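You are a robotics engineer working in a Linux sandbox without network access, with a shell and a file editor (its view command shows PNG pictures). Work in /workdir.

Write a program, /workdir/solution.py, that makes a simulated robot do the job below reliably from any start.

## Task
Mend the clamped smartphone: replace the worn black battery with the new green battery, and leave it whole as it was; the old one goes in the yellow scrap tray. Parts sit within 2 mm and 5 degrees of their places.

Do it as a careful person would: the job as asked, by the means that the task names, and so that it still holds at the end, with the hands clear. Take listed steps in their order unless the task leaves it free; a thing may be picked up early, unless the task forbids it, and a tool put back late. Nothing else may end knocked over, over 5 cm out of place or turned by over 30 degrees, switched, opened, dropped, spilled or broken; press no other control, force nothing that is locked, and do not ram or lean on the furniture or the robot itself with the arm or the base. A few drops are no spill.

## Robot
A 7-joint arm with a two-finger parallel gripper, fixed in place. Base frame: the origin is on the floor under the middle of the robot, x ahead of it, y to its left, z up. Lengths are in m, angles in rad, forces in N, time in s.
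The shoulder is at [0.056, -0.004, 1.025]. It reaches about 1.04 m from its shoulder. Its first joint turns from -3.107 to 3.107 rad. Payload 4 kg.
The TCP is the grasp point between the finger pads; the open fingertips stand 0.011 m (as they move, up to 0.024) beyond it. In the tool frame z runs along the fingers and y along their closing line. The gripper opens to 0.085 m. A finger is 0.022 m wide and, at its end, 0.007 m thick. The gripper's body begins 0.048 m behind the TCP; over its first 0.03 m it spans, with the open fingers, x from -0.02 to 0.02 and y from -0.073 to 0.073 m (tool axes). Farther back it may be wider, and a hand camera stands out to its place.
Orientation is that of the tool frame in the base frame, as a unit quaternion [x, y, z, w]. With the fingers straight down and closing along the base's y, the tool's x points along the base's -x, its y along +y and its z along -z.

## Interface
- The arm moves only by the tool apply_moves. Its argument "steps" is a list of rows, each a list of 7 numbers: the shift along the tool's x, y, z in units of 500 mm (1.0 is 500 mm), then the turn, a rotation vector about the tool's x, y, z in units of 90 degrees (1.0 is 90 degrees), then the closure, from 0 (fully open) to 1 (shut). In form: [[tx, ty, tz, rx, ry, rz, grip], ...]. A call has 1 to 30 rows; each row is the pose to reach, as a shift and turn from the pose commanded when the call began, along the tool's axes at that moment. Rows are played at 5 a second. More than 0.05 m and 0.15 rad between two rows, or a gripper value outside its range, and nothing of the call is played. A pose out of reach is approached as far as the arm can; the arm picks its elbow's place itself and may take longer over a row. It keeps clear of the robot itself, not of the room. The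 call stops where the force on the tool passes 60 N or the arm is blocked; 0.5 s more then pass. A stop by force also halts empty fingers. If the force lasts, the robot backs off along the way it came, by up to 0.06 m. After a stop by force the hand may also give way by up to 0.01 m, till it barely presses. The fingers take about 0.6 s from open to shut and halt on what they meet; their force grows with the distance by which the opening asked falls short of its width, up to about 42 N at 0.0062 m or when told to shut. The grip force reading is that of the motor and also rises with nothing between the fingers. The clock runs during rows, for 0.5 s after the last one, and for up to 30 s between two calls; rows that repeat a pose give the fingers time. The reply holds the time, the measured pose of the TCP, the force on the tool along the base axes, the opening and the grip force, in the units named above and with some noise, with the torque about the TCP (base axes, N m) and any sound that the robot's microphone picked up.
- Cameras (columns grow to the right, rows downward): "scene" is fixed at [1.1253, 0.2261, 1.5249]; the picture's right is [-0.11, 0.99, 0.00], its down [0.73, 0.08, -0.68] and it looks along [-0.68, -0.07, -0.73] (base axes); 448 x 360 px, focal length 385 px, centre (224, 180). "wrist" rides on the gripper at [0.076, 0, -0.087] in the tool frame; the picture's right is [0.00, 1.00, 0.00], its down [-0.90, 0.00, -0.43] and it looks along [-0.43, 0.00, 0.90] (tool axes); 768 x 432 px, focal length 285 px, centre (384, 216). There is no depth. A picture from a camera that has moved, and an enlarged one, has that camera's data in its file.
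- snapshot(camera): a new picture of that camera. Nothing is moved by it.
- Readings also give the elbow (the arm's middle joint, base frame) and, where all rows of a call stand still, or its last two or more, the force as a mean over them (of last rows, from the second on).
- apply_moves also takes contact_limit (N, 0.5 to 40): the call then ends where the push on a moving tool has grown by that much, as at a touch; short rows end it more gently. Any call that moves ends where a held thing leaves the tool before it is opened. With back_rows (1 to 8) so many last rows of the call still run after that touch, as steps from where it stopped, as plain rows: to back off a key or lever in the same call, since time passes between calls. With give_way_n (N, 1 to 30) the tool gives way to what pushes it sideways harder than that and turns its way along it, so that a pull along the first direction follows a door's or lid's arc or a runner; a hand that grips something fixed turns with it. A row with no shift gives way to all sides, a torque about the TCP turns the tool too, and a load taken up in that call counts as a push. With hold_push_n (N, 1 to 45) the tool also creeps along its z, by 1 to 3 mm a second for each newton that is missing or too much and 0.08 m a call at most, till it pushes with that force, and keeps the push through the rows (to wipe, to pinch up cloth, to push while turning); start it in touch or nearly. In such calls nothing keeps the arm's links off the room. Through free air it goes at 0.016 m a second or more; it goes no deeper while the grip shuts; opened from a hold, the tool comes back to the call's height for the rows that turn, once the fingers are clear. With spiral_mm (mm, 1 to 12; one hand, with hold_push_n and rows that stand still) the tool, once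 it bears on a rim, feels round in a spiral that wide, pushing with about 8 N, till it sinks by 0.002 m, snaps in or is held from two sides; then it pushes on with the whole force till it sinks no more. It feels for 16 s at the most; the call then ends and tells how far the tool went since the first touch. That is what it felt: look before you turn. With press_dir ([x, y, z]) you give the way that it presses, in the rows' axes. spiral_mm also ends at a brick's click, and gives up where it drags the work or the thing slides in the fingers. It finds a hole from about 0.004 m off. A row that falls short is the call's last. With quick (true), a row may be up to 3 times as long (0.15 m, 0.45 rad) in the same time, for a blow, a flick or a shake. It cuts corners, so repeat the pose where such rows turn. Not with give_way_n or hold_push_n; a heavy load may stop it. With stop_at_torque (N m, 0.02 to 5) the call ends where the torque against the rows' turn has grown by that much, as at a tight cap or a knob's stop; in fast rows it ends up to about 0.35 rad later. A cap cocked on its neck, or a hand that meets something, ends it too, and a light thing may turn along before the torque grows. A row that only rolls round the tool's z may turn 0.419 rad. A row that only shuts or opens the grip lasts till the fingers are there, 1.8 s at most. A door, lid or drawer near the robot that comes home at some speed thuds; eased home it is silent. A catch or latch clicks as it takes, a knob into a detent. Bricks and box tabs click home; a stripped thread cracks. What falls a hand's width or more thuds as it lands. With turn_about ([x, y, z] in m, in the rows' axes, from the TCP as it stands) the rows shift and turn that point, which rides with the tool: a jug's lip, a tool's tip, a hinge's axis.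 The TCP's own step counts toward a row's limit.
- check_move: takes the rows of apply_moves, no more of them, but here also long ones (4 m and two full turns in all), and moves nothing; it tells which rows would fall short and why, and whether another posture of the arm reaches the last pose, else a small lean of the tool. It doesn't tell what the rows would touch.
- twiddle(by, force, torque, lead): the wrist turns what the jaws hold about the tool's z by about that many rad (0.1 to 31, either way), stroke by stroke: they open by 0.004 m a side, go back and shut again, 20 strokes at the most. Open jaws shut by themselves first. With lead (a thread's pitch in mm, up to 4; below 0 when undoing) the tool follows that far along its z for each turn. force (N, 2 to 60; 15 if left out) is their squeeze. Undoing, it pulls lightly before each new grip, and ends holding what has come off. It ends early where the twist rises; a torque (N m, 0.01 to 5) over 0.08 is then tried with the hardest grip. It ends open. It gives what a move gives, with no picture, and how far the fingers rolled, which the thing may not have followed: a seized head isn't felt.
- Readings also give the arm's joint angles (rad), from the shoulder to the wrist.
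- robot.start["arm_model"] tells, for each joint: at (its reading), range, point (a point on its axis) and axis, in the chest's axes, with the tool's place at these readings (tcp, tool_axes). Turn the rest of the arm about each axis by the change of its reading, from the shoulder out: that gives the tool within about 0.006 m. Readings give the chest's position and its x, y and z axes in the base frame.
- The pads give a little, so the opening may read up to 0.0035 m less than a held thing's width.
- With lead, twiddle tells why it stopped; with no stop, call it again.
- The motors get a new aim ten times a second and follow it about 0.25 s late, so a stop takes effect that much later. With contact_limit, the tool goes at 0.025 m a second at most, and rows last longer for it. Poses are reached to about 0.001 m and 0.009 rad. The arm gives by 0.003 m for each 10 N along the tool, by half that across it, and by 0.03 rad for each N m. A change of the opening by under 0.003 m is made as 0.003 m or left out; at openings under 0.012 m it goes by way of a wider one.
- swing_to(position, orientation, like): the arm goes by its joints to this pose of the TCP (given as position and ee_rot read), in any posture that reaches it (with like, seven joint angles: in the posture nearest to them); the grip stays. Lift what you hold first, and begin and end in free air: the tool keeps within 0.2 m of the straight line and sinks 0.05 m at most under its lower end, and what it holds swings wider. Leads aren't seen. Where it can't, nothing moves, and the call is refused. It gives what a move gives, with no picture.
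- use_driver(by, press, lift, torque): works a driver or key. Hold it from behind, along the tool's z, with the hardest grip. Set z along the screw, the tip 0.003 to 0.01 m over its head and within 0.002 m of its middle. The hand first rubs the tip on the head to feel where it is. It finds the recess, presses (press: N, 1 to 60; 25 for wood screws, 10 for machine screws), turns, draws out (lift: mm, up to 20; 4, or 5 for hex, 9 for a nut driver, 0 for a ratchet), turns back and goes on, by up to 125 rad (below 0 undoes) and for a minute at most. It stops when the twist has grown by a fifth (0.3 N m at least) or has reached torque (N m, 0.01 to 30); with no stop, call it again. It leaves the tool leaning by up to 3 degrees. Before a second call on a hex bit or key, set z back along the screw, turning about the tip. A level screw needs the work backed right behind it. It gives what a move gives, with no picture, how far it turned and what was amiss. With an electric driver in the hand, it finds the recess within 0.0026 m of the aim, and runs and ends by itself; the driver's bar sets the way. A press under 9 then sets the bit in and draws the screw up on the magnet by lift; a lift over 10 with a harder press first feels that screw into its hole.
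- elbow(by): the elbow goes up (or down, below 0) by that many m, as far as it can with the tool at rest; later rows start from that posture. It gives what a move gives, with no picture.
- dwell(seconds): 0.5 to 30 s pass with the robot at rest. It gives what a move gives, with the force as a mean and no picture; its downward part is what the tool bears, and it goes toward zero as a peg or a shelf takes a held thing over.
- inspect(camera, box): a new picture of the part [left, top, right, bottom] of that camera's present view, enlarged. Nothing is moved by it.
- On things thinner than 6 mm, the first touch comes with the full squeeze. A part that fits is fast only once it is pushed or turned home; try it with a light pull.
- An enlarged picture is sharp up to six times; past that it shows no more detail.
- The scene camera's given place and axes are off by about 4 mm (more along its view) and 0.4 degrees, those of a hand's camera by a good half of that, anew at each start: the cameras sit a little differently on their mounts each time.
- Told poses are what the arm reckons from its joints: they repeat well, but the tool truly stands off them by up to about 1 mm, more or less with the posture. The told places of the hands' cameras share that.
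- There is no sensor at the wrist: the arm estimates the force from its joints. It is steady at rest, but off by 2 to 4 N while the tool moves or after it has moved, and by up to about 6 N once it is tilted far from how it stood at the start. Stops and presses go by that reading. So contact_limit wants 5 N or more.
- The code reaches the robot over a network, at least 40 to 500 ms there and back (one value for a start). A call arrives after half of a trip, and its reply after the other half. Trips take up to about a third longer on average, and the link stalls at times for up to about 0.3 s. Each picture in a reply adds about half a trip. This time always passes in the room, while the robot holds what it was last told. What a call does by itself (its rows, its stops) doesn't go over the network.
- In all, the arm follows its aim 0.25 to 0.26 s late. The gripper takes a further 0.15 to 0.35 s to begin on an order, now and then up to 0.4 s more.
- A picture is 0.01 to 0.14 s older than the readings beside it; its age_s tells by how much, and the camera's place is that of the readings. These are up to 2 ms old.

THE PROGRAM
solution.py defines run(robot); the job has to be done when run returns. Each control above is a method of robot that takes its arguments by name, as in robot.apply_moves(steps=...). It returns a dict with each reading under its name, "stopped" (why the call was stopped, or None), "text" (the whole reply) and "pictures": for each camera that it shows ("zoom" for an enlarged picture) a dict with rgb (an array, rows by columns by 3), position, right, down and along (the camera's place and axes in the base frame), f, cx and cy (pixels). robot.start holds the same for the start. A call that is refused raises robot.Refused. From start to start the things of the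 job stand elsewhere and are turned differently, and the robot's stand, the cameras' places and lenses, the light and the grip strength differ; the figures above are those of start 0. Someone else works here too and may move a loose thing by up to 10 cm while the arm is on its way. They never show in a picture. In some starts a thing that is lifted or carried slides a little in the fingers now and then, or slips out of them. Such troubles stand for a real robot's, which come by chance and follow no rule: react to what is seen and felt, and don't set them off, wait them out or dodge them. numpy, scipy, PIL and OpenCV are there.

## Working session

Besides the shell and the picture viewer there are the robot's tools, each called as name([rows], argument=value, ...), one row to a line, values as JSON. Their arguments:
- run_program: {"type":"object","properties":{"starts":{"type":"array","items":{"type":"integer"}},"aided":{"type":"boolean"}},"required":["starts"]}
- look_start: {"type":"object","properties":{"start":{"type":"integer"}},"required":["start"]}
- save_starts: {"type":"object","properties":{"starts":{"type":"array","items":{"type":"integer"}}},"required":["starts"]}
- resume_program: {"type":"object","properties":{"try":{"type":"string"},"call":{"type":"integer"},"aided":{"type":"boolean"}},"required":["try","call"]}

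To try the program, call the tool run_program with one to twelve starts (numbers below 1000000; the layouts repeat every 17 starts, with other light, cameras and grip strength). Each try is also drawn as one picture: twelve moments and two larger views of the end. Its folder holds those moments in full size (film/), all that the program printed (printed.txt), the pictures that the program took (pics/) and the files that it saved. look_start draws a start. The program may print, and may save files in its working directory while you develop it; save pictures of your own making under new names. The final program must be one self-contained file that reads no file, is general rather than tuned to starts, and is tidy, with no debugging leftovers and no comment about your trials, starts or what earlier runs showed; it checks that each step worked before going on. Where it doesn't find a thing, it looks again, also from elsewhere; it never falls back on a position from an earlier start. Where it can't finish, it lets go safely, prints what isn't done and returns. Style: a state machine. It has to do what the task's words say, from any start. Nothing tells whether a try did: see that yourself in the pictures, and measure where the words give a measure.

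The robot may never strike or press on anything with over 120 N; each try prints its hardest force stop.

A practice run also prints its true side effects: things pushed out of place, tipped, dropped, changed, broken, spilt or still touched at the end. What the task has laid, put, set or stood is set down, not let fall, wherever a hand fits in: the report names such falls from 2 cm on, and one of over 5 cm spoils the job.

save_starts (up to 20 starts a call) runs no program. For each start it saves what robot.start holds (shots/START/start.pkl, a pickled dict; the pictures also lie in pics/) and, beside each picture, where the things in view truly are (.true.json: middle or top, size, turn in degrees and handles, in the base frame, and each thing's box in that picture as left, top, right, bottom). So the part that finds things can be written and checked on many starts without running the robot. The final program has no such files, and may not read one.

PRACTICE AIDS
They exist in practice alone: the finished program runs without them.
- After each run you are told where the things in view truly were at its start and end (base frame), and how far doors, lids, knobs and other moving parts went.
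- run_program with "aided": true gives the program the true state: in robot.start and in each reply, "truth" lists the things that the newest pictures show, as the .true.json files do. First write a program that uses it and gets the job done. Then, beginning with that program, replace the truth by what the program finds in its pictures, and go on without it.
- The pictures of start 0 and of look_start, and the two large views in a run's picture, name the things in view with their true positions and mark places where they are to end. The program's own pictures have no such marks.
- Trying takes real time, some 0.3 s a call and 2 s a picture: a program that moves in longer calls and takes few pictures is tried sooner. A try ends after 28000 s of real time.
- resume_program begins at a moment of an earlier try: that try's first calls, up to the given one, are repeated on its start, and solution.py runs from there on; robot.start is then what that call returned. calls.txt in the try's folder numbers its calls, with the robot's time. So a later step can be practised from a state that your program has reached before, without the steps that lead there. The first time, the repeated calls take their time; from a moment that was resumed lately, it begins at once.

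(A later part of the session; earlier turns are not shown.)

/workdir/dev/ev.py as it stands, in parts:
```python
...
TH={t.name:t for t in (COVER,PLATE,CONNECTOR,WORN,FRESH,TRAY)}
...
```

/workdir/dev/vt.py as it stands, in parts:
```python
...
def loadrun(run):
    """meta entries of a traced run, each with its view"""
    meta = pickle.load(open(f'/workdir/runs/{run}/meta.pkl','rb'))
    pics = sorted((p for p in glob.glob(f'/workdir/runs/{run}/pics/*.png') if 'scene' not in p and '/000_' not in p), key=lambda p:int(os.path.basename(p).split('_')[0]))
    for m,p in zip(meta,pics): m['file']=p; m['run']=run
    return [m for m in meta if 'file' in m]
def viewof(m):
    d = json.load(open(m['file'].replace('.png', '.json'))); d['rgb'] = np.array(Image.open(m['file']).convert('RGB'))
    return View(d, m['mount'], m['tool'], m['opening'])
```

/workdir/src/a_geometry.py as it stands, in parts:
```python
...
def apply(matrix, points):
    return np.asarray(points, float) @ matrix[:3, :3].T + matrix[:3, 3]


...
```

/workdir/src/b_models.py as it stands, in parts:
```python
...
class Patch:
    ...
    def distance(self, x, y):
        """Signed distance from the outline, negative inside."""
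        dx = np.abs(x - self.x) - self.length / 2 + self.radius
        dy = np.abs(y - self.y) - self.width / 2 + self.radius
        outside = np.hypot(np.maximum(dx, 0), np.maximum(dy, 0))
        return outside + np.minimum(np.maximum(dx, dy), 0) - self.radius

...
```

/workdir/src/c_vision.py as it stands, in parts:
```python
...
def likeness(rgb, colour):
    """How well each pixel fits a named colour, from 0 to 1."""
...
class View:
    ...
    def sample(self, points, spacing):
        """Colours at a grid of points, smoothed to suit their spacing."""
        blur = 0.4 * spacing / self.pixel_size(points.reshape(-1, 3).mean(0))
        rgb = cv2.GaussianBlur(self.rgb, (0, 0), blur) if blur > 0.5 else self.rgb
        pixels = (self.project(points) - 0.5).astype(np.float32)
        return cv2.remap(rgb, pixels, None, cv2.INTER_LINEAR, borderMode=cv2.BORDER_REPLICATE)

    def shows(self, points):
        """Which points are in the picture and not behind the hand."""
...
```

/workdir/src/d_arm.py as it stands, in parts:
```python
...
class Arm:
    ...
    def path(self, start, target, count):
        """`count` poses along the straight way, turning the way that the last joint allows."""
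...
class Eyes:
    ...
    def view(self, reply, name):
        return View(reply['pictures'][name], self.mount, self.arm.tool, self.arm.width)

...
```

```bash
cd /workdir; cat src/f_job.py
```

```text
# ---------------------------------------------------------------- the job

class State(Enum):
    SURVEY = auto()     # find the phone, calibrate the hand camera
    LOCATE = auto()     # look at the part of the present step; the step is done if it is where it belongs
    GRASP = auto()
    NUDGE = auto()      # push a hemmed-in part to where the fingers find room
    LIFT = auto()
    LAY = auto()        # set the part down on a rest or in the tray
    INSERT = auto()
    PRESS = auto()
    ADVANCE = auto()
    RECOVER = auto()
    END = auto()


class Goal(Enum):
    ASIDE = 'taken off and laid aside'
    TRAY = 'put in the scrap tray'
    SEAT = 'pressed home in the phone'


STEPS = ((COVER, Goal.ASIDE), (PLATE, Goal.ASIDE), (CONNECTOR, Goal.ASIDE), (WORN, Goal.TRAY),
         (FRESH, Goal.SEAT), (CONNECTOR, Goal.SEAT), (PLATE, Goal.SEAT), (COVER, Goal.SEAT), (WORN, Goal.TRAY))

LOOKS_PER_STEP = 12
FREE_HEIGHT = 95.0      # of the empty hand's TCP over the mat
LOW_THINGS = 20.0       # height up to which loose things may stand anywhere on the mat
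CLEARANCE = 7.0         # under a carried part
PRESS_FORCE = 49.0      # N
ROUGH_FIT, GOOD_FIT = 0.42, 0.58
TIP_CHANGES = (0, -0.5, 0.5, -1.0, 1.0)     # of the fingertips' height, from one try at a seated part to the next

# How far a pose may be off its guess: x, y, z in mm, then the turns about them in rad.
LOOSE = (10, 10, 10, 0.3, 0.3, 0.3)
UPRIGHT = (10, 10, 10, 0.001, 0.001, 0.3)
LEVEL = (10, 10, 0.05, 0.001, 0.001, 0.3)
RESTING = (10, 10, 0.4, 0.01, 0.01, 0.3)
HELD = (5, 0.7, 5, 0.02, 0.1, 0.02)
HELD_BY_KNOB = (5, 0.7, 5, 0.02, 0.1, 0.1)
MOUNT = (2.5, 2.5, 4, 0.005, 0.005, 0.005)


@dataclass
class Progress:
    """What is known about the present step."""
    looks: int = 0
    presses: int = 0
    snapped: bool = False
    failed_grasps: list = field(default_factory=list)


def station_under(cover):
    return flat(*cover[:2, 3], cover[2, 3] - COVER.seat[2], yaw_of(cover))


class Job:
    def __init__(self, robot):
        self.arm = Arm(robot)
        self.eyes = Eyes(robot, self.arm)
        self.station = None
        self.places = {}        # where each thing was last seen or left
        self.seats = {}         # the pose of each seat in the phone, as seen from the grip on its part
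        self.grip = None        # the held part's pose in the tool's frame
        self.steps = list(STEPS)
        self.now = Progress()

    @property
    def part(self):
        return self.steps[0][0]

    @property
    def goal(self):
        return self.steps[0][1]

    def run(self):
        state = State.SURVEY
        while state is not State.END:
            try:
                state = getattr(self, state.name.lower())()
            except Mishap as mishap:
                print(f'{self.part.name}: {mishap}')
                state = State.END if state is State.RECOVER else State.RECOVER

    # -------- where things belong

    def over_mat(self, height):
        return self.station[2, 3] + height

    def seat(self, thing):
        return self.station @ pose(thing.seat)

    def in_seat(self, thing, place, distance=2.5):
        return alike(self.seat(thing), place, distance, 0.09)

    def on_phone(self, thing, place):
        x, y, _ = apply(between(self.station, place), thing.corners()).T
        return x.min() < 90 and x.max() > -90 and y.min() < 40 and y.max() > -40

    def in_tray(self, place):
        x, y, z = apply(between(self.places[TRAY], place), WORN.corners()).T
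        return TRAY.patches[0].distance(x, y).max() < 0 and z.max() < TRAY.size[2]

    def ground(self):
        """The terrain without the present part."""
        return terrain(self.station, {thing: place for thing, place in self.places.items() if thing is not self.part})

    # -------- looking

    def hover(self, place, height, aside=0.0, turn=0.0):
        """Bring the open hand over a place, or as near as the arm reaches."""
        tool = flat(*place[:2, 3], place[2, 3] + height, yaw_of(self.station)) @ pose((0, aside, 0), turn * UP) @ DOWN
        tool[2, 3] = max(tool[2, 3], self.over_mat(FREE_HEIGHT))
        while self.arm.overreach(tool) > -2:
            tool = moved(tool, 0.01 * (self.arm.shoulder - tool[:3, 3]) * (1, 1, 0))
        if self.arm.aim[2, 3] < self.over_mat(FREE_HEIGHT) - 2:
            self.arm.shift(UP * (self.over_mat(FREE_HEIGHT) - self.arm.aim[2, 3]))
        self.arm.opening = FULL_OPENING
        self.arm.move(tool)

    def spot(self, thing, centre, reach, heights):
        """A thing's rough pose from one wide view, or None."""
        view = self.eyes.wide()
        guesses = [guess for height in heights for guess in candidates(thing, view, np.r_[centre[:2], height], reach, 3)]
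        place, quality, _ = best_fit(thing, guesses, [view], LEVEL if thing is TRAY else LOOSE, 0.75)
        return place if quality > ROUGH_FIT else None

    def measure(self, thing, near):
        """A thing's exact pose from two close views, if it lies near where it is expected."""
        for _ in range(2):
            views = []
            for aside in (-50, 0):
                self.hover(near, 90, aside)
                views.append(self.eyes.close(thing, near, 18))
            guesses = candidates(thing, views[-1], near[:3, 3], 20, 24 if thing is PLATE else 3)
            place, quality, _ = best_fit(thing, [near, *guesses], views, LEVEL if thing is TRAY else LOOSE)
            if quality < ROUGH_FIT or (quality > GOOD_FIT and alike(place, near, 10, np.pi)):
                break
            near = place
        if quality < GOOD_FIT:
            return None
        support = terrain(self.station, {})(apply(place, thing.underside(-2))).max()
        if thing is not TRAY and tilt_of(place) < 0.04 and abs(place[2, 3] - support) < 2.5:
            place = fit(thing, flat(*place[:2, 3], support, yaw_of(place)), views, RESTING, 2).place
        if thing.symmetric and place[:3, 0] @ self.station[:3, 0] < 0:
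            return place @ pose(turn=np.pi * UP)
        return place

    def find(self, thing):
        """Look for a thing where it was, then all over the station."""
        last = self.places.get(thing)
        place = None if last is None else self.measure(thing, last)
        heights = [self.over_mat(height) for height in ((0,) if thing is TRAY else (3, 28))]
        spots = [apply(self.station, (x, y, 0)) for y in (0, 90) for x in (200, 0, -200)]
        for spot in spots if last is None else [last[:3, 3], *spots]:
            if place is not None:
                break
            self.hover(flat(*spot[:2], self.over_mat(0)), (150, 190)[self.now.looks % 2])
            rough = self.spot(thing, spot, 170, heights)
            place = None if rough is None else self.measure(thing, rough)
        if place is None:
            raise Mishap(f'the {thing.name} is not to be seen')
        self.places[thing] = place
        return place

    def see_held(self):
        """Measure how the part sits in the fingers. False if that isn't clear."""
        tool, part = self.arm.tool, self.part
        square = alike(self.square_grip(), self.grip, 1000, 0.06)
        slack = LOOSE if not square else HELD_BY_KNOB if part is COVER else HELD
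        guesses = [tool @ pose((slide, 0, 0)) @ self.grip @ pose(turn=(0, pitch, 0))
                   for pitch, slide in product((0, -0.25, 0.25), (0, -6, 6, -12, 12))]
        place, quality, _ = best_fit(part, guesses, [self.eyes.close(part, tool @ self.grip, 8)], slack, 0.7)
        if quality > GOOD_FIT:
            self.grip = between(tool, place)
        return quality > GOOD_FIT

    def square_grip(self):
        return np.linalg.inv(plain_grasp(self.part, np.eye(4)).tool)

    def grip_suits_seat(self):
        square = self.square_grip()
        turn = np.abs(turn_of(square @ np.linalg.inv(self.grip)))
        x, _, z = np.abs(np.linalg.inv(self.grip) - np.linalg.inv(square))[:3, 3]
        return (x < self.part.leeway[0] and z < self.part.leeway[1]
                and turn[:2].max() < 0.06 and turn[2] < (0.6 if self.part is COVER else 0.06))

    def carry(self, end):
        """Take the tool with its part to `end`, only as high as the way there needs."""
        load = np.vstack([apply(self.grip, self.part.underside(3)), finger_points(self.arm.width)])
        ground, height = self.ground(), 0
        for tool in self.arm.path(self.arm.aim, end, 40):
            points = apply(tool, load)
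            rise = (np.maximum(ground(points), self.over_mat(LOW_THINGS)) - points[:, 2]).max()
            height = max(height, tool[2, 3] + rise + CLEARANCE)
        self.arm.travel(end, height, stride=25)

    def tool_for(self, place):
        """The tool's pose when the held part touches down at `place`; leaned if that is far out."""
        tool = self.arm.leaned(moved(place @ np.linalg.inv(self.grip), UP * 40))
        return moved(tool, UP * (place[2, 3] - apply(tool @ self.grip, self.part.corners())[:, 2].min()))

    # -------- states

    def survey(self):
        self.now.looks += 1
        for cover in self.search_phone():
            if self.calibrate(cover):
                self.places = {thing: self.seat(thing) for thing in (COVER, PLATE, CONNECTOR, WORN)}
                return State.LOCATE
        raise Mishap('the phone is not to be seen')

    def search_phone(self):
        """Rough poses of the cover: where the fixed camera shows something like it, then all over the bench."""
        arm = self.arm
        ahead, middle = arm.shoulder + (450, 0, -240), arm.shoulder[:2]
        likely = [guess[:2, 3] - middle for guess in candidates(COVER, self.eyes.scene(), ahead, 650, 3)]
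        sweep = [600 * np.array([np.cos(angle), np.sin(angle)]) for angle in (0.7, 0.1, 1.3, -0.5, -1.1)]
        for ray in likely + sweep:
            over = middle + ray * min(1, 560 / np.linalg.norm(ray))
            height = arm.shoulder[2] - 20
            arm.travel(flat(*over, height, np.arctan2(ray[1], ray[0]) + ACROSS) @ DOWN, height)
            cover = self.spot(COVER, middle + ray, 200, ahead[2] + np.array([0, -50, 50]))
            if cover is not None:
                yield cover

    def calibrate(self, cover):
        """Fix the station and the camera's mount by five views of the cover and a touch on its knob."""
        arm, eyes = self.arm, self.eyes
        views, sightings = [], []
        for along, aside, height, turn in ((0, 0, 170, 0), (-20, -20, 85, ACROSS), (60, -20, 85, ACROSS),
                                           (20, -70, 85, 0), (10, 20, 85, 0)):
            self.station = station_under(cover)
            self.hover(cover @ pose((along, 0, 0)), height, aside, turn)
            views.append(eyes.close(COVER, cover, 14))
            guesses = [cover, *candidates(COVER, views[-1], cover[:3, 3], 25, 2)]
            sightings.append(best_fit(COVER, guesses, views[-1:], LOOSE))
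            if sightings[-1].quality < GOOD_FIT:
                return False
            cover = sightings[0].place
        places, qualities, _ = zip(*sightings)
        cover, quality, mount = fit(COVER, self.seat(COVER), views, UPRIGHT, 8, MOUNT, places)
        if quality < 0.85 * np.mean(qualities):
            return False
        knob = cover @ pose((COVER.hold[0], 0, COVER.size[2] + fingertip(0))) @ DOWN
        arm.opening = 0
        arm.move(moved(knob, UP * 18))
        arm.set_opening(0)
        gap = arm.lower(knob, 18)
        arm.shift(UP * 30)
        if abs(gap) > 15:
            return False
        cover, _, mount = fit(COVER, moved(cover, UP * gap), views, LEVEL, 8, MOUNT, places)
        self.station, eyes.mount = station_under(cover), mount
        return True

    def locate(self):
        part, goal = self.steps[0]
        self.now.looks += 1
        if self.now.looks > LOOKS_PER_STEP:
            return State.END
        for thing in (TRAY, FRESH):
            if thing not in self.places or (thing is TRAY and goal is Goal.TRAY):
                self.find(thing)
        place = self.find(part)
        if goal is Goal.ASIDE and not self.on_phone(part, place):
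            return State.ADVANCE
        if goal is Goal.TRAY and self.in_tray(place):
            return State.ADVANCE
        if goal is Goal.SEAT and self.in_seat(part, place):
            if self.now.snapped:
                return State.ADVANCE
            if self.now.presses % 3 < 2:
                return State.PRESS
            self.now.presses += 1
        return State.GRASP

    def grasp(self):
        arm, part, place = self.arm, self.part, self.places[self.part]
        seated = self.in_seat(part, place)
        if seated:
            place = flat(*place[:2, 3], self.seat(part)[2, 3], yaw_of(self.station))
            grasp = plain_grasp(part, place)
            target = moved(grasp.tool, UP * TIP_CHANGES[len(self.now.failed_grasps) % len(TIP_CHANGES)])
        else:
            grasp = plan_grasp(part, place, self.ground(), arm, self.now.failed_grasps)
            if grasp is None:
                return State.NUDGE
            target = grasp.tool
        self.now.failed_grasps.append(target)
        arm.opening = grasp.opening
        arm.travel(target @ pose((0, 0, -14)), self.over_mat(FREE_HEIGHT - 15))
        arm.set_opening(grasp.opening)
        if arm.lower(moved(target, 0.5 * (arm.aim[:3, 3] - arm.tool[:3, 3])), 0) < 2.5:
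            arm.level(target[2, 3])
        if arm.tool[2, 3] - target[2, 3] > 1.2:
            raise Mishap('the fingers came down on something')
        arm.set_opening(grasp.span - 2)
        arm.set_opening(grasp.width - SQUEEZE)
        if not grasp.width - 1.8 < arm.width < grasp.span + 1.8:
            raise Mishap('the fingers did not close on it')
        arm.held_width = min(arm.width, grasp.width)
        self.grip = between(arm.tool, place)
        self.grip[1, 3] = between(grasp.tool, place)[1, 3]      # the fingers centre it
        if seated and part.seat not in self.seats:
            seen = self.see_held()
            self.seats[part.seat] = arm.tool @ self.grip if seen else self.seat(part)
        return State.LIFT

    def nudge(self):
        arm = self.arm
        push = plan_push(self.part, self.places[self.part], self.ground(), terrain(self.station, {}), arm)
        self.now.failed_grasps.clear()
        if push is None:
            raise Mishap('the fingers find no room round it')
        start, way = push
        arm.opening = 0
        arm.travel(moved(start, UP * 30), self.over_mat(FREE_HEIGHT - 15))
        arm.set_opening(0)
        if arm.lower(start, 0) > 1.5:
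            raise Mishap('the fingers came down on something')
        arm.shift(way, stride=2, touch=True)
        arm.shift(UP * 30 - 0.1 * way, stride=10)
        return State.LOCATE

    def lift(self):
        arm, start = self.arm, self.arm.aim
        give = 32 if self.in_seat(self.part, self.places[self.part]) else 7     # the arm yields about 0.6 mm/N
        while arm.tool[2, 3] - start[2, 3] < 4.5:
            if arm.aim[2, 3] - arm.tool[2, 3] > give:
                arm.move(start, stride=4)
                arm.release(7)
                raise Mishap('it does not come loose')
            arm.shift(UP * 6, stride=2)
        self.now.failed_grasps.clear()
        clear = self.see_held()
        if self.goal is Goal.SEAT and clear and self.grip_suits_seat():
            return State.INSERT
        return State.LAY

    def lay(self):
        """Set the part down in the tray or on the first free rest where nothing is in the way."""
        tray = [self.places[TRAY] @ pose((0, 0, TRAY_FLOOR))] if self.goal is Goal.TRAY else []
        for place in tray + self.free_rests():
            if self.touch_down(place):
                break
        else:
            self.arm.lower(moved(self.arm.aim, UP * -60), 0)
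        return self.let_go(State.LOCATE)

    def free_rests(self):
        """The part's rests on which nothing else lies; those with room for the fingers come first."""
        ground, fixture = self.ground(), terrain(self.station, {})
        free = {}
        for margin, rest in product((12, 3), RESTS[self.part]):
            place = self.station @ flat(*rest)
            area = apply(place, self.part.underside(margin))
            if (ground(area) <= fixture(area)).all() and self.arm.reaches(place @ np.linalg.inv(self.grip)):
                free.setdefault(rest, place)
        return list(free.values())

    def touch_down(self, place):
        """Carry the part to a place and lower it. If it lands too high, lift it again and give False."""
        arm = self.arm
        self.carry(moved(self.tool_for(place), UP * (self.over_mat(LOW_THINGS + CLEARANCE) - place[2, 3])))
        self.see_held()
        tool, height = self.tool_for(place), arm.aim[2, 3]
        arm.move(moved(tool, UP * (height - tool[2, 3])))
        if arm.lower(tool, 8) < 4:
            return True
        arm.shift(UP * (height - arm.aim[2, 3]), stride=10)
        return False

    def let_go(self, then):
        self.places[self.part] = self.arm.tool @ self.grip
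        self.arm.release(7)
        self.arm.shift(UP * 20, stride=10)
        return then

    def insert(self):
        arm, part = self.arm, self.part
        seat = self.seats.get(part.seat, self.seat(part))
        self.carry(moved(seat @ np.linalg.inv(self.grip), UP * 13))
        for offset in ((0, 0), (0, 0), (-0.8, 0), (0.8, 0), (0, 0.8), (0, -0.8)):
            if not self.see_held() or not self.grip_suits_seat():
                return State.LAY
            tool = seat @ pose((*offset, 0)) @ np.linalg.inv(self.grip)
            for gap in (11, 9, 7):
                arm.move(moved(tool, UP * gap), stride=1)
            arm.sounds = ''
            if arm.lower(tool, 6) < 2.2:
                return self.let_go(State.PRESS)
            arm.shift(UP * (tool[2, 3] + 11 - arm.aim[2, 3]), stride=4)
        return State.LAY

    def press(self):
        arm, part = self.arm, self.part
        self.now.presses += 1
        top = self.seat(part) @ pose((COVER.hold[0] if part is COVER else 0, 0, part.size[2] + fingertip(0))) @ DOWN
        arm.opening = 0
        arm.travel(moved(top, UP * 12), top[2, 3] + 12)
        arm.set_opening(0)
        if arm.lower(top, 6) > 3:
            raise Mishap('it stands too high to be pressed')

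        def home():
            return 'snap' in arm.sounds if part.snaps else arm.force[2] > 18 and arm.tool[2, 3] < top[2, 3] + 0.45

        while not home() and arm.force[2] < PRESS_FORCE and arm.tool[2, 3] - arm.aim[2, 3] < 36:
            arm.shift(np.r_[0.1 * arm.force[:2], -3], stride=1)
        self.now.snapped = home()
        arm.move(top, stride=8)
        arm.shift(UP * 20)
        return State.LOCATE

    def advance(self):
        self.steps.pop(0)
        self.now, self.arm.sounds = Progress(), ''
        return State.LOCATE if self.steps else State.END

    def recover(self):
        """After a mishap: a part that is still held goes to a rest, an empty hand backs off."""
        if self.arm.holding():
            self.now.looks += 1
            if self.now.looks <= LOOKS_PER_STEP and not self.in_seat(self.part, self.arm.tool @ self.grip):
                return State.LAY
        self.leave()
        return State.LOCATE if self.places else State.SURVEY if self.now.looks < 3 else State.END

    def leave(self):
        """Set down what is held, and take the hand clear."""
        arm = self.arm
        if arm.holding():
            arm.lower(moved(arm.aim, UP * -60), 0)
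        if arm.held_width:
            self.places[self.part] = arm.tool @ self.grip
        if arm.opening < arm.width - 1 or arm.held_width:
            arm.release(7)
        arm.shift(UP * 30, stride=10)


def run(robot):
    job = Job(robot)
    try:
        job.run()
    except robot.Refused as refusal:
        print(f'The robot refused a call: {refusal}')
    try:
        job.leave()
        job.arm.shift(UP * 40)
    except (Mishap, robot.Refused) as trouble:
        print(f'The hand could not be taken clear: {trouble}')
    for part, goal in dict.fromkeys(job.steps):
        print(f'Not done: the {part.name} is not {goal.value}.')
    if not job.steps:
        print('Done: the new battery is in, the phone is whole, the worn battery is in the scrap tray.')
```

```bash
cd /workdir; cat dev/vt.py dev/ev.py dev/drop.py dev/trace.py dev/sum.sh dev/mkdrop.sh build.sh; ls runs | tail -20
```

```text
import json, glob, sys, time
import numpy as np
from PIL import Image
exec(''.join(open(f'/workdir/src/{n}.py').read() for n in ('a_geometry','b_models','c_vision')))
np.set_printoptions(suppress=True, precision=2, linewidth=170)
CAM = np.eye(4); CAM[:3,:3] = np.stack([[0,1,0],[-np.cos(0.4454),0,-np.sin(0.4454)],[-np.sin(0.4454),0,np.cos(0.4454)]],1); CAM[:3,3]=(76,0,-87)
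def loadv(p, mount=None, opening=85):
    d = json.load(open(p.replace('.png', '.json'))); d['rgb'] = np.array(Image.open(p).convert('RGB'))
    v = View(d, mount)
    if 'scene' not in p: v.tool = v.told @ np.linalg.inv(CAM); v.opening = opening
    return v
def truth(s, key):
    for f in ('scene','wrist'):
        for t in json.load(open(f'/workdir/shots/{s}/pics/000_{f}.true.json'))['things']:
            if key in t['name'] and 'centre' in t: return t
def station(s):
    c = np.array(truth(s,'back cover')['centre'])*1000
    u = round((c[0]-c[1])/np.sqrt(2)/5)*5; v = round((c[0]+c[1])/np.sqrt(2)/5)*5
    return flat((u+v)/np.sqrt(2), (v-u)/np.sqrt(2), 762, -np.pi/4)
def rel(S, T):
    g = between(S, T); return np.r_[g[:3,3], np.degrees(turn_of(g))]
def draw(view, thing, place, scope=0.8):
    im = view.rgb.astype(np.uint8).copy()
    im = cv2.resize(im, None, fx=2, fy=2, interpolation=cv2.INTER_CUBIC)
    pts, pl, _, n = find_edges(thing, place, view, scope)
    e = (apply(between(view.camera, place), pts)*pl).sum(1)
    for q, r in zip(view.project(apply(place, pts)), e):
        cv2.circle(im, tuple(np.round((q*2-0.5)*16).astype(int)), 24, (0,255,0) if abs(r)<0.2 else (255,255,0) if abs(r)<0.4 else (255,0,0), -1, cv2.LINE_AA, 4)
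    return im
def crop(im, view, place, thing, size=500):
    c = view.project(apply(place, [[sx*thing.size[0]/2, sy*thing.size[1]/2, z] for sx in (-1,1) for sy in (-1,1) for z in (0,thing.size[2])]))*2
    lo = np.maximum(c.min(0)-25,0).astype(int); hi = (c.max(0)+25).astype(int)
    im = im[lo[1]:hi[1], lo[0]:hi[0]]; k = size/max(im.shape[:2])
    im = cv2.resize(im, None, fx=k, fy=k, interpolation=cv2.INTER_AREA); o = np.zeros((size,size,3),np.uint8); o[:im.shape[0],:im.shape[1]] = im[:size,:size]
    return o
def sheet(ims, out, cols=3):
    while len(ims)%cols: ims.append(ims[0]*0)
    Image.fromarray(np.vstack([np.hstack(ims[i:i+cols]) for i in range(0,len(ims),cols)])).save(out)
import pickle, os
def loadrun(run):
    """meta entries of a traced run, each with its view"""
    meta = pickle.load(open(f'/workdir/runs/{run}/meta.pkl','rb'))
    pics = sorted((p for p in glob.glob(f'/workdir/runs/{run}/pics/*.png') if 'scene' not in p and '/000_' not in p), key=lambda p:int(os.path.basename(p).split('_')[0]))
    for m,p in zip(meta,pics): m['file']=p; m['run']=run
    return [m for m in meta if 'file' in m]
def viewof(m):
    d = json.load(open(m['file'].replace('.png', '.json'))); d['rgb'] = np.array(Image.open(m['file']).convert('RGB'))
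    return View(d, m['mount'], m['tool'], m['opening'])
"""re-run the measure pipeline on all traced measure pairs"""
import sys
exec(open('/workdir/dev/vt.py').read())
exec(open('/workdir/src/d_arm.py').read()+open('/workdir/src/e_grasp.py').read()+open('/workdir/src/f_job.py').read())
TH={t.name:t for t in (COVER,PLATE,CONNECTOR,WORN,FRESH,TRAY)}
_fit=fit; last=[0]
def fit(*a,**k):
    r=_fit(*a,**k); last[0]=max(last[0],r[1]) if len(a[2])>1 else last[0]; return r
def pairs(run):
    ms=loadrun(run); i=0
    while i<len(ms)-1:
        if ms[i].get('kind')=='measure': yield ms[i],ms[i+1]; i+=2
        else: i+=1
def redo(a,b):
    j=Job.__new__(Job); j.station=a['station']; j.places={}; j.hover=lambda *x,**k:None
    vs=[viewof(a),viewof(b)]*2
    class E:
        def close(s,*x): return vs.pop(0)
    j.eyes=E(); th=TH[a['thing']]; j.places={th:a['near']}; last[0]=0
    return j.measure(th,a['near']),last[0]
if __name__=='__main__':
    key=sys.argv[1]
    for run in sorted(os.path.basename(p) for pat in sys.argv[2:] for p in glob.glob(f'/workdir/runs/{pat}*')):
        for a,b in list(pairs(run))[:40]:
            if key in a['thing']:
                P,q=redo(a,b); S=a['station']
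                print(run,a['call'],a['thing'][:6],'near',rel(S,a['near'])[:3].round(0),'->',None if P is None else rel(S,P).round(1),'q %.2f'%q, 'was', a['place'] is not None)

# ======== development: drop each part once on its way (not part of the final program)
_DROP = __DROP__
_dropped = set(); _rng = [None]
_travel = Arm.travel
def _t(self, target, height, stride=40.0):
    j = _J[0]
    if j is not None and self.held_width and np.linalg.norm((target - self.aim)[:2, 3]) > 60:
        key = (j.part.name, j.goal)
        if _rng[0] is None: _rng[0] = np.random.default_rng(int(self.robot.start['pictures']['scene']['rgb'].sum()) + __SEED__)
        if key not in _dropped and any(k in j.part.name for k in _DROP):
            _dropped.add(key); r = _rng[0]
            if self.aim[2, 3] < height - 2: self.shift(UP * (height - self.aim[2, 3]), stride=stride)
            mid = self.path(self.aim, moved(target, UP * max(0, height - target[2, 3])), 20)[r.integers(2, 19)]
            mid = mid @ pose((r.normal(0, 5), r.normal(0, 7), -3), r.normal(0, 1, 3) * (0.06, 0.06, 0.1))
            self.move(mid, stride)
            _L('## DROP', j.part.name, _rel(self.tool @ j.grip))
            o, h = self.opening, self.held_width; self.held_width = None
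            self.set_opening(self.width + 8); self.settle(); self.set_opening(o); self.held_width = h
            self.play([self.aim])
    return _travel(self, target, height, stride)
Arm.travel = _t

# ======== development tracing (not part of the final program)
import pickle as _pickle, time as _time
_log = open('trace.txt', 'w', buffering=1); _J = [None]; _fits = []
def _rel(T):
    S = _J[0].station if _J[0] is not None and _J[0].station is not None else np.eye(4)
    g = between(S, T)
    if g[2, 2] < 0: g = g @ DOWN
    return '(%.1f %.1f %.1f | %.1f %.1f %.1f)' % (*g[:3, 3], *np.degrees(turn_of(g)))
def _L(*a): print(*a, file=_log)
def _wrap(cls, name, after):
    f = getattr(cls, name)
    def g(self, *a, **k):
        r = f(self, *a, **k); after(self, r, *a, **k); return r
    setattr(cls, name, g)
for _s in State:
    if _s is State.END: continue
    def _mk(n):
        f = getattr(Job, n)
        def g(self):
            _J[0] = self; _L(f'== {n} {self.part.name} t={self.arm.reply["time_s"]} call={self.arm.robot._n}')
            try: return f(self)
            except Mishap as e: _L('!! MISHAP', e); raise
        setattr(Job, n, g)
    _mk(_s.name.lower())
_play = Arm.play
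def _p(self, poses, **o):
    try: return _play(self, poses, **o)
    finally:
        r = self.reply; e = self.tool[:3, 3] - self.aim[:3, 3]
        if _J[0].station is not None: e = e @ _J[0].station[:3, :3]
        x = [l[:70] for l in r['text'].split('\n') if l.startswith(('heard', 'stopped', 'out of'))]
        _L('    mv', _rel(self.tool), 'e', np.round(e, 1), 'F', np.round(self.force).astype(int), 'w %.1f' % self.width, 'gf %d' % r['gripper_force'], *x)
Arm.play = _p
_fit = fit
def fit(thing, guess, views, slack, reach=4.0, mount_slack=None, sightings=None):
    r = _fit(thing, guess, views, slack, reach, mount_slack, sightings)
    _L('     fit', thing.name, len(views), _rel(guess), '->', _rel(r[0]), 'q %.2f' % r[1], *([np.round(r[2][:3, 3], 2), np.round(np.degrees(turn_of(r[2])), 2)] if mount_slack else []))
    return r
_view = Eyes.view
def _v(self, reply, name):
    v = _view(self, reply, name); v.call = self.robot._n - 1
    for t in reply.get('truth', []):
        if 'tilt' in t and any(k in t['name'] for k in ('battery c', 'coil', 'back cover', 'black battery', 'green battery', 'scrap')):
            c = np.array(t['centre']) * 1000; c[2] = t['foot_top_z'][0] * 1000
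            if _seen.get(t['name']) != (t['centre'], t['yaw'], t['tilt']):
                _seen[t['name']] = (t['centre'], t['yaw'], t['tilt']); _L('      TRUE', t['name'], _rel(flat(*c, np.radians(t['yaw']))), 'tilt', t['tilt'])
    _meta.append(dict(call=v.call, name=name, tool=v.tool, opening=v.opening, mount=self.mount, station=_J[0].station, part=_J[0].part.name))
    _pickle.dump(_meta, open('meta.pkl', 'wb')); return v
_seen = {}; _meta = []
Eyes.view = _v
def _held(self, r):
    _L('  held', r, 'part', _rel(self.arm.tool @ self.grip), 'offset', np.round((np.linalg.inv(self.grip) - np.linalg.inv(self.square_grip()))[:3, 3], 2), np.round(np.degrees(turn_of(self.square_grip() @ np.linalg.inv(self.grip))), 1))
    _meta[-1].update(kind='held', thing=self.part.name, place=self.arm.tool @ self.grip, ok=r); _pickle.dump(_meta, open('meta.pkl', 'wb'))
_wrap(Job, 'see_held', _held)
def _meas(self, r, thing, near):
    _L('  measured', thing.name, None if r is None else _rel(r))
    for m in _meta[-2:]: m.update(kind='measure', thing=thing.name, place=r, near=near)
    _pickle.dump(_meta, open('meta.pkl', 'wb'))
_wrap(Job, 'measure', _meas)
_wrap(Arm, 'lower', lambda self, r, *a: _L('  lowered gap %.2f' % r))
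_plan = plan_grasp
def plan_grasp(*a):
    t = _time.time(); g = _plan(*a); _L('  plan', g and (_rel(g.tool), g.width, g.opening, round(g.score, 2)), '%.1fs' % (_time.time() - t)); return g
_push = plan_push
def plan_push(*a):
    g = _push(*a); _L('  push', g and (_rel(g[0]), np.round(g[1] @ _J[0].station[:3, :3], 1))); return g
#!/bin/bash
# short digest of traced runs
for d in /workdir/runs/$1*; do echo "### $(basename $d) $(grep -c '' $d/calls.txt) calls; $(tail -1 $d/printed.txt | cut -c1-40)"; awk '/^== /{s=$2" "$3" "$4; printf "%s", (($2=="locate"||$2=="advance")?"":substr($2,1,3) substr($3,1,1) substr($4,1,1) " ")} /MISHAP/{printf "[%s] ", substr($0,11,40)} /measured.*None/{printf "{miss %s} ", $2} /held False/{printf "{unseen} "} /## DROP/{printf "DROP "} END{print ""}' $d/trace.txt | sed 's/grabc lifbc laybc gracp lifcp laycp gract lifct layct/ASIDE/; s/gract lifct insct prect gracp lifcp inscp precp grabc lifbc insbc prebc/CLOSE/'; done
#!/bin/bash
cd /workdir; ./build.sh trace; sed "s/__DROP__/$1/; s/__SEED__/${2:-0}/" dev/drop.py >> solution.py
#!/bin/bash
cd /workdir; cat src/[a-f]_*.py > solution.py
if [ "$1" = trace ]; then cat dev/trace.py >> solution.py; fi
python -c "import ast;ast.parse(open('/workdir/solution.py').read())" && wc -l solution.py
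021_start15
021_start5
021_start6
021_start9
022_start10
022_start15
022_start2
022_start3
022_start4
022_start8
023_start11
023_start12
023_start13
023_start3
023_start4
023_start9
024_start14
024_start16
024_start7
024_start9
```

```bash
cd /workdir; grep -n "DROP\|^== \|measured\|TRUE\|MISHAP\|plan" runs/024_start9/trace.txt | sed -n '/DROP worn/,$p' | head -70; grep -h -A12 "slipped" runs/02[123]*/trace.txt | grep "TRUE old\|TRUE worn\|TRUE.*black\|measured" | head -40
```

```text
363:## DROP worn battery (104.6 8.1 43.9 | 3.2 -3.3 9.1)
367:!! MISHAP it slipped out of the fingers
368:== recover worn battery t=303.9 call=223
371:== locate worn battery t=306.8 call=225
373:      TRUE worn black battery (106.8 5.4 -0.7 | 0.0 -0.0 11.1) tilt 35
383:  measured scrap tray (261.1 -11.7 -0.1 | -0.0 0.0 -3.0)
394:  measured worn battery None
432:  measured worn battery (149.8 -16.4 -0.0 | -0.0 0.1 13.8)
433:== grasp worn battery t=335.3 call=247
434:  plan None 1.3s
435:== nudge worn battery t=335.3 call=247
437:!! MISHAP the fingers find no room round it
438:== recover worn battery t=335.3 call=247
440:== locate worn battery t=339.6 call=248
449:  measured scrap tray (261.2 -11.5 -0.1 | -0.0 0.0 -3.0)
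461:  measured worn battery (149.8 -16.4 -0.1 | -0.0 0.1 13.9)
462:== grasp worn battery t=353.0 call=260
463:  plan None 1.2s
464:== nudge worn battery t=353.0 call=260
466:!! MISHAP the fingers find no room round it
467:== recover worn battery t=353.0 call=260
469:== locate worn battery t=357.2 call=261
474:  measured scrap tray (261.3 -11.7 -0.1 | -0.0 0.0 -3.0)
486:  measured worn battery (149.9 -16.4 -0.1 | -0.0 0.0 13.9)
487:== grasp worn battery t=370.5 call=273
488:  plan None 1.1s
489:== nudge worn battery t=370.5 call=273
491:!! MISHAP the fingers find no room round it
492:== recover worn battery t=370.5 call=273
494:== locate worn battery t=374.6 call=274
505:  measured scrap tray (261.2 -11.6 -0.2 | -0.0 0.0 -3.0)
517:  measured worn battery (149.9 -16.3 -0.1 | 0.0 0.0 13.9)
518:== grasp worn battery t=387.9 call=286
519:  plan None 1.2s
520:== nudge worn battery t=387.9 call=286
522:!! MISHAP the fingers find no room round it
523:== recover worn battery t=387.9 call=286
525:== locate worn battery t=392.2 call=287
536:  measured scrap tray (261.2 -11.7 -0.2 | -0.0 0.0 -3.0)
548:  measured worn battery (149.8 -16.4 -0.1 | 0.0 -0.0 13.9)
549:== grasp worn battery t=406.5 call=299
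550:  plan None 1.3s
551:== nudge worn battery t=406.5 call=299
553:!! MISHAP the fingers find no room round it
554:== recover worn battery t=406.5 call=299
556:== locate worn battery t=410.9 call=300
561:  measured scrap tray (261.4 -11.6 -0.2 | -0.0 0.0 -3.0)
573:  measured worn battery (150.1 -16.3 -0.1 | 0.0 -0.0 13.9)
574:== grasp worn battery t=426.9 call=312
575:  plan None 1.3s
576:== nudge worn battery t=426.9 call=312
578:!! MISHAP the fingers find no room round it
579:== recover worn battery t=426.9 call=312
581:== locate worn battery t=431.2 call=313
586:  measured scrap tray (261.3 -11.7 -0.2 | -0.0 0.0 -3.0)
598:  measured worn battery (149.8 -16.3 -0.1 | -0.0 0.0 13.8)
599:== grasp worn battery t=444.2 call=325
600:  plan None 1.3s
601:== nudge worn battery t=444.2 call=325
603:!! MISHAP the fingers find no room round it
604:== recover worn battery t=444.2 call=325
606:== locate worn battery t=449.1 call=326
611:  measured scrap tray (261.2 -11.4 -0.2 | -0.0 0.0 -3.0)
623:  measured worn battery (149.9 -16.2 -0.0 | 0.0 -0.0 13.9)
624:== grasp worn battery t=464.5 call=338
625:  plan None 1.2s
626:== nudge worn battery t=464.5 call=338
628:!! MISHAP the fingers find no room round it
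629:== recover worn battery t=464.5 call=338
631:== locate worn battery t=468.7 call=339
  measured coil plate (-59.6 -6.8 30.6 | 4.0 5.5 -158.8)
      TRUE worn black battery (271.3 7.5 4.0 | 0.0 -0.0 -7.0) tilt 0
      TRUE worn black battery (248.4 -21.5 4.0 | 0.0 -0.0 0.0) tilt 15
      TRUE worn black battery (250.5 -20.8 4.0 | 0.0 -0.0 0.0) tilt 15
      TRUE worn black battery (264.0 1.1 3.2 | 0.0 -0.0 -5.9) tilt 0
  measured new battery None
```

```bash
cd /workdir; for f in runs/0[12]*/trace.txt; do case $f in runs/024*) continue;; esac; awk -v f=$f '/^== /{s=$0} /^    mv/{m=$0} /MISHAP it slipped/{print f, s; print "   ", substr(m,1,150); want=1} want&&/TRUE/{print "   ", $0; want=0}' $f; done 2>/dev/null | head -60
```

```text
runs/017_start7/trace.txt == lay worn battery t=156.5 call=126
        mv (249.4 -17.2 63.8 | 0.0 -0.4 -2.5) e [0. 0. 0.] F [-1  0  1] w 33.2 gf 0 stopped in row 11: the held thing left the tool; the commanded pose is
          TRUE worn black battery (211.1 -0.7 4.5 | 0.0 -0.0 -14.0) tilt 15
runs/021_start5/trace.txt == lay coil plate t=115.4 call=77
        mv (-81.7 -13.0 58.5 | 0.0 -0.1 -34.4) e [0. 0. 0.] F [1 0 0] w 47.2 gf 0 stopped in row 6: the held thing left the tool; the commanded pose is 
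          TRUE charging coil plate (-48.2 -7.5 27.6 | 0.0 -0.0 -27.0) tilt 5
runs/022_start10/trace.txt == lay worn battery t=194.6 call=169
        mv (271.0 -3.1 64.5 | 0.2 0.2 2.2) e [0. 0. 0.] F [-3  0 -1] w 33.1 gf 0 stopped in row 11: the held thing left the tool; the commanded pose is
          TRUE worn black battery (271.3 7.5 4.0 | 0.0 -0.0 -7.0) tilt 0
runs/023_start11/trace.txt == lay worn battery t=258.7 call=169
        mv (261.2 -27.5 63.3 | 0.0 0.3 -0.4) e [0. 0. 0.] F [1 1 0] w 35.2 gf 0 stopped in row 10: the held thing left the tool; the commanded pose is
          TRUE worn black battery (248.4 -21.5 4.0 | 0.0 -0.0 0.0) tilt 15
runs/023_start3/trace.txt == lay worn battery t=197.7 call=168
        mv (198.4 1.3 63.8 | 0.1 0.0 -1.5) e [0. 0. 0.] F [ 0 -3 -1] w 35.3 gf 0 stopped in row 8: the held thing left the tool; the commanded pose is 
          TRUE new green battery (162.4 -19.3 -0.3 | 0.0 0.0 -19.0) tilt 8
runs/023_start9/trace.txt == lay worn battery t=245.9 call=176
        mv (261.9 -11.7 49.6 | 0.3 0.1 -3.0) e [0. 0. 0.] F [0 0 1] w 36.5 gf 0 stopped in row 1: the held thing left the tool; the commanded pose is 
          TRUE worn black battery (264.0 1.1 3.2 | 0.0 -0.0 -5.9) tilt 0
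runs/023_start9/trace.txt == lay new battery t=332.6 call=232
        mv (147.1 -57.7 59.9 | 0.2 -0.2 -13.8) e [-0.5  1.1  2.6] F [ 0 -1  0] w 35.5 gf 0
          TRUE new green battery (140.9 -17.4 -0.8 | 0.0 -0.0 0.1) tilt 0
```

```bash
cd /workdir; cat > /tmp/body.py <<'E'
exec(open('/workdir/dev/ev.py').read().split("if __name__")[0])
def body(thing, place, view):
    out=[]
    for k,patch in enumerate(thing.patches):
        x,y=np.meshgrid(patch.x+np.linspace(-.4,.4,12)*patch.length, patch.y+np.linspace(-.4,.4,12)*patch.width)
        own=(patch.distance(x,y)<-0.5)&np.all([p.distance(x,y)>1 for p in thing.patches[k+1:]],axis=0)
        pts=apply(place,np.stack([x,y,np.full(x.shape,patch.top)],-1))
        m=likeness(view.sample(pts,1.0),patch.colour); ok=own&view.shows(pts)
        out.append(m[ok].mean() if ok.any() else np.nan)
    return np.array(out)
from collections import defaultdict
R=defaultdict(list)
for run in sorted(os.path.basename(p) for p in glob.glob('/workdir/runs/02[1-4]*')):
    for m in loadrun(run):
        if m.get('kind') in('measure','held') and m.get('place') is not None and m.get('ok',True):
            b=body(TH[m['thing']],m['place'],viewof(m)); R[m['thing'],m['kind']].append((b,run,m['call']))
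for k,v in R.items():
    a=np.array([b for b,*_ in v]); print(k,len(v),'min',np.nanmin(a,0),'p5',np.nanpercentile(a,5,axis=0),'med',np.nanmedian(a,0))
    for b,r,c in sorted(v,key=lambda e:np.nanmin(e[0]))[:4]: print('     ',b,r,c)
E
python /tmp/body.py 2>&1 | grep -v Warn
```

```text
('scrap tray', 'measure') 202 min [0.31] p5 [0.6] med [0.93]
      [0.31] 022_start8 424
      [0.31] 022_start8 196
      [0.5] 023_start11 178
      [0.51] 022_start8 32
('new battery', 'measure') 164 min [0.57 0.7  0.82] p5 [0.61 0.77 0.87] med [0.69 0.9  0.98]
      [0.57 0.89 0.86] 023_start11 35
      [0.58 0.89 0.91] 023_start11 287
      [0.58 0.91 0.96] 023_start11 229
      [0.59 0.9  0.94] 023_start11 38
('back cover', 'measure') 162 min [0.85 0.77 0.45 0.39] p5 [0.89 0.83 0.66 0.57] med [0.94 0.94 0.84 0.81]
      [0.95 1.   0.45 0.39] 022_start8 418
      [0.95 1.   0.51 0.44] 022_start8 46
      [0.94 1.   0.66 0.49] 022_start3 46
      [0.94 1.   0.67 0.5 ] 021_start1 351
('back cover', 'held') 103 min [0.78 0.48 0.46 0.48] p5 [0.82 0.64 0.61 0.63] med [0.89 0.74 0.84 0.82]
      [0.88 0.74 0.46 0.52] 022_start8 390
      [0.88 0.48 0.89 0.73] 024_start7 90
      [0.84 0.7  0.52 0.48] 024_start7 55
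      [0.88 0.72 0.51 0.57] 022_start8 63
('coil plate', 'measure') 184 min [0.45 0.78 0.96] p5 [0.52 0.98 0.97] med [0.64 1.   0.99]
      [0.45 0.78 1.  ] 022_start8 328
      [0.47 1.   0.99] 021_start1 277
      [0.49 1.   0.99] 021_start1 85
      [0.49 0.79 1.  ] 022_start8 369
('coil plate', 'held') 102 min [0.59 0.74 0.95] p5 [0.63 0.86 0.97] med [0.74 1.   0.99]
      [0.59 0.86 1.  ] 022_start8 89
      [0.6  1.   0.99] 021_start1 70
      [0.6  0.99 1.  ] 021_start5 113
      [0.62 0.99 0.99] 022_start3 183
('connector', 'measure') 172 min [0.56 0.77] p5 [1. 1.] med [1. 1.]
      [0.56 0.77] 024_start7 523
      [1.   0.93] 021_start15 96
      [0.97 1.  ] 024_start7 208
      [1.   0.97] 021_start1 117
('connector', 'held') 91 min [0.82 0.97] p5 [0.87 1.  ] med [0.97 1.  ]
      [0.82 1.  ] 022_start8 287
      [0.83 1.  ] 022_start8 147
      [0.85 1.  ] 022_start8 142
      [0.85 1.  ] 022_start8 138
('worn battery', 'measure') 158 min [0.11 0.59 0.49] p5 [0.13 0.61 0.55] med [0.57 0.91 0.68]
      [0.11 0.61 1.  ] 024_start9 376
      [0.11 0.87 1.  ] 024_start9 295
      [0.12 0.86 0.99] 024_start9 347
      [0.12 0.61 1.  ] 024_start9 272
('worn battery', 'held') 79 min [0.45 0.75 0.29] p5 [0.53 0.86 0.46] med [0.71 0.94 0.59]
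      [0.63 0.95 0.29] 021_start6 125
      [0.58 0.95 0.33] 021_start0 127
      [0.49 0.94 0.41] 021_start9 160
      [0.45 0.95 0.42] 021_start1 160
('new battery', 'held') 61 min [0.58 0.5  0.65] p5 [0.6  0.63 0.75] med [0.68 0.87 0.91]
      [0.6 0.5 nan] 022_start8 217
      [0.58 0.88 0.86] 023_start11 268
      [0.59 0.75 0.86] 023_start11 238
      [0.59 0.7   nan] 023_start11 243
```

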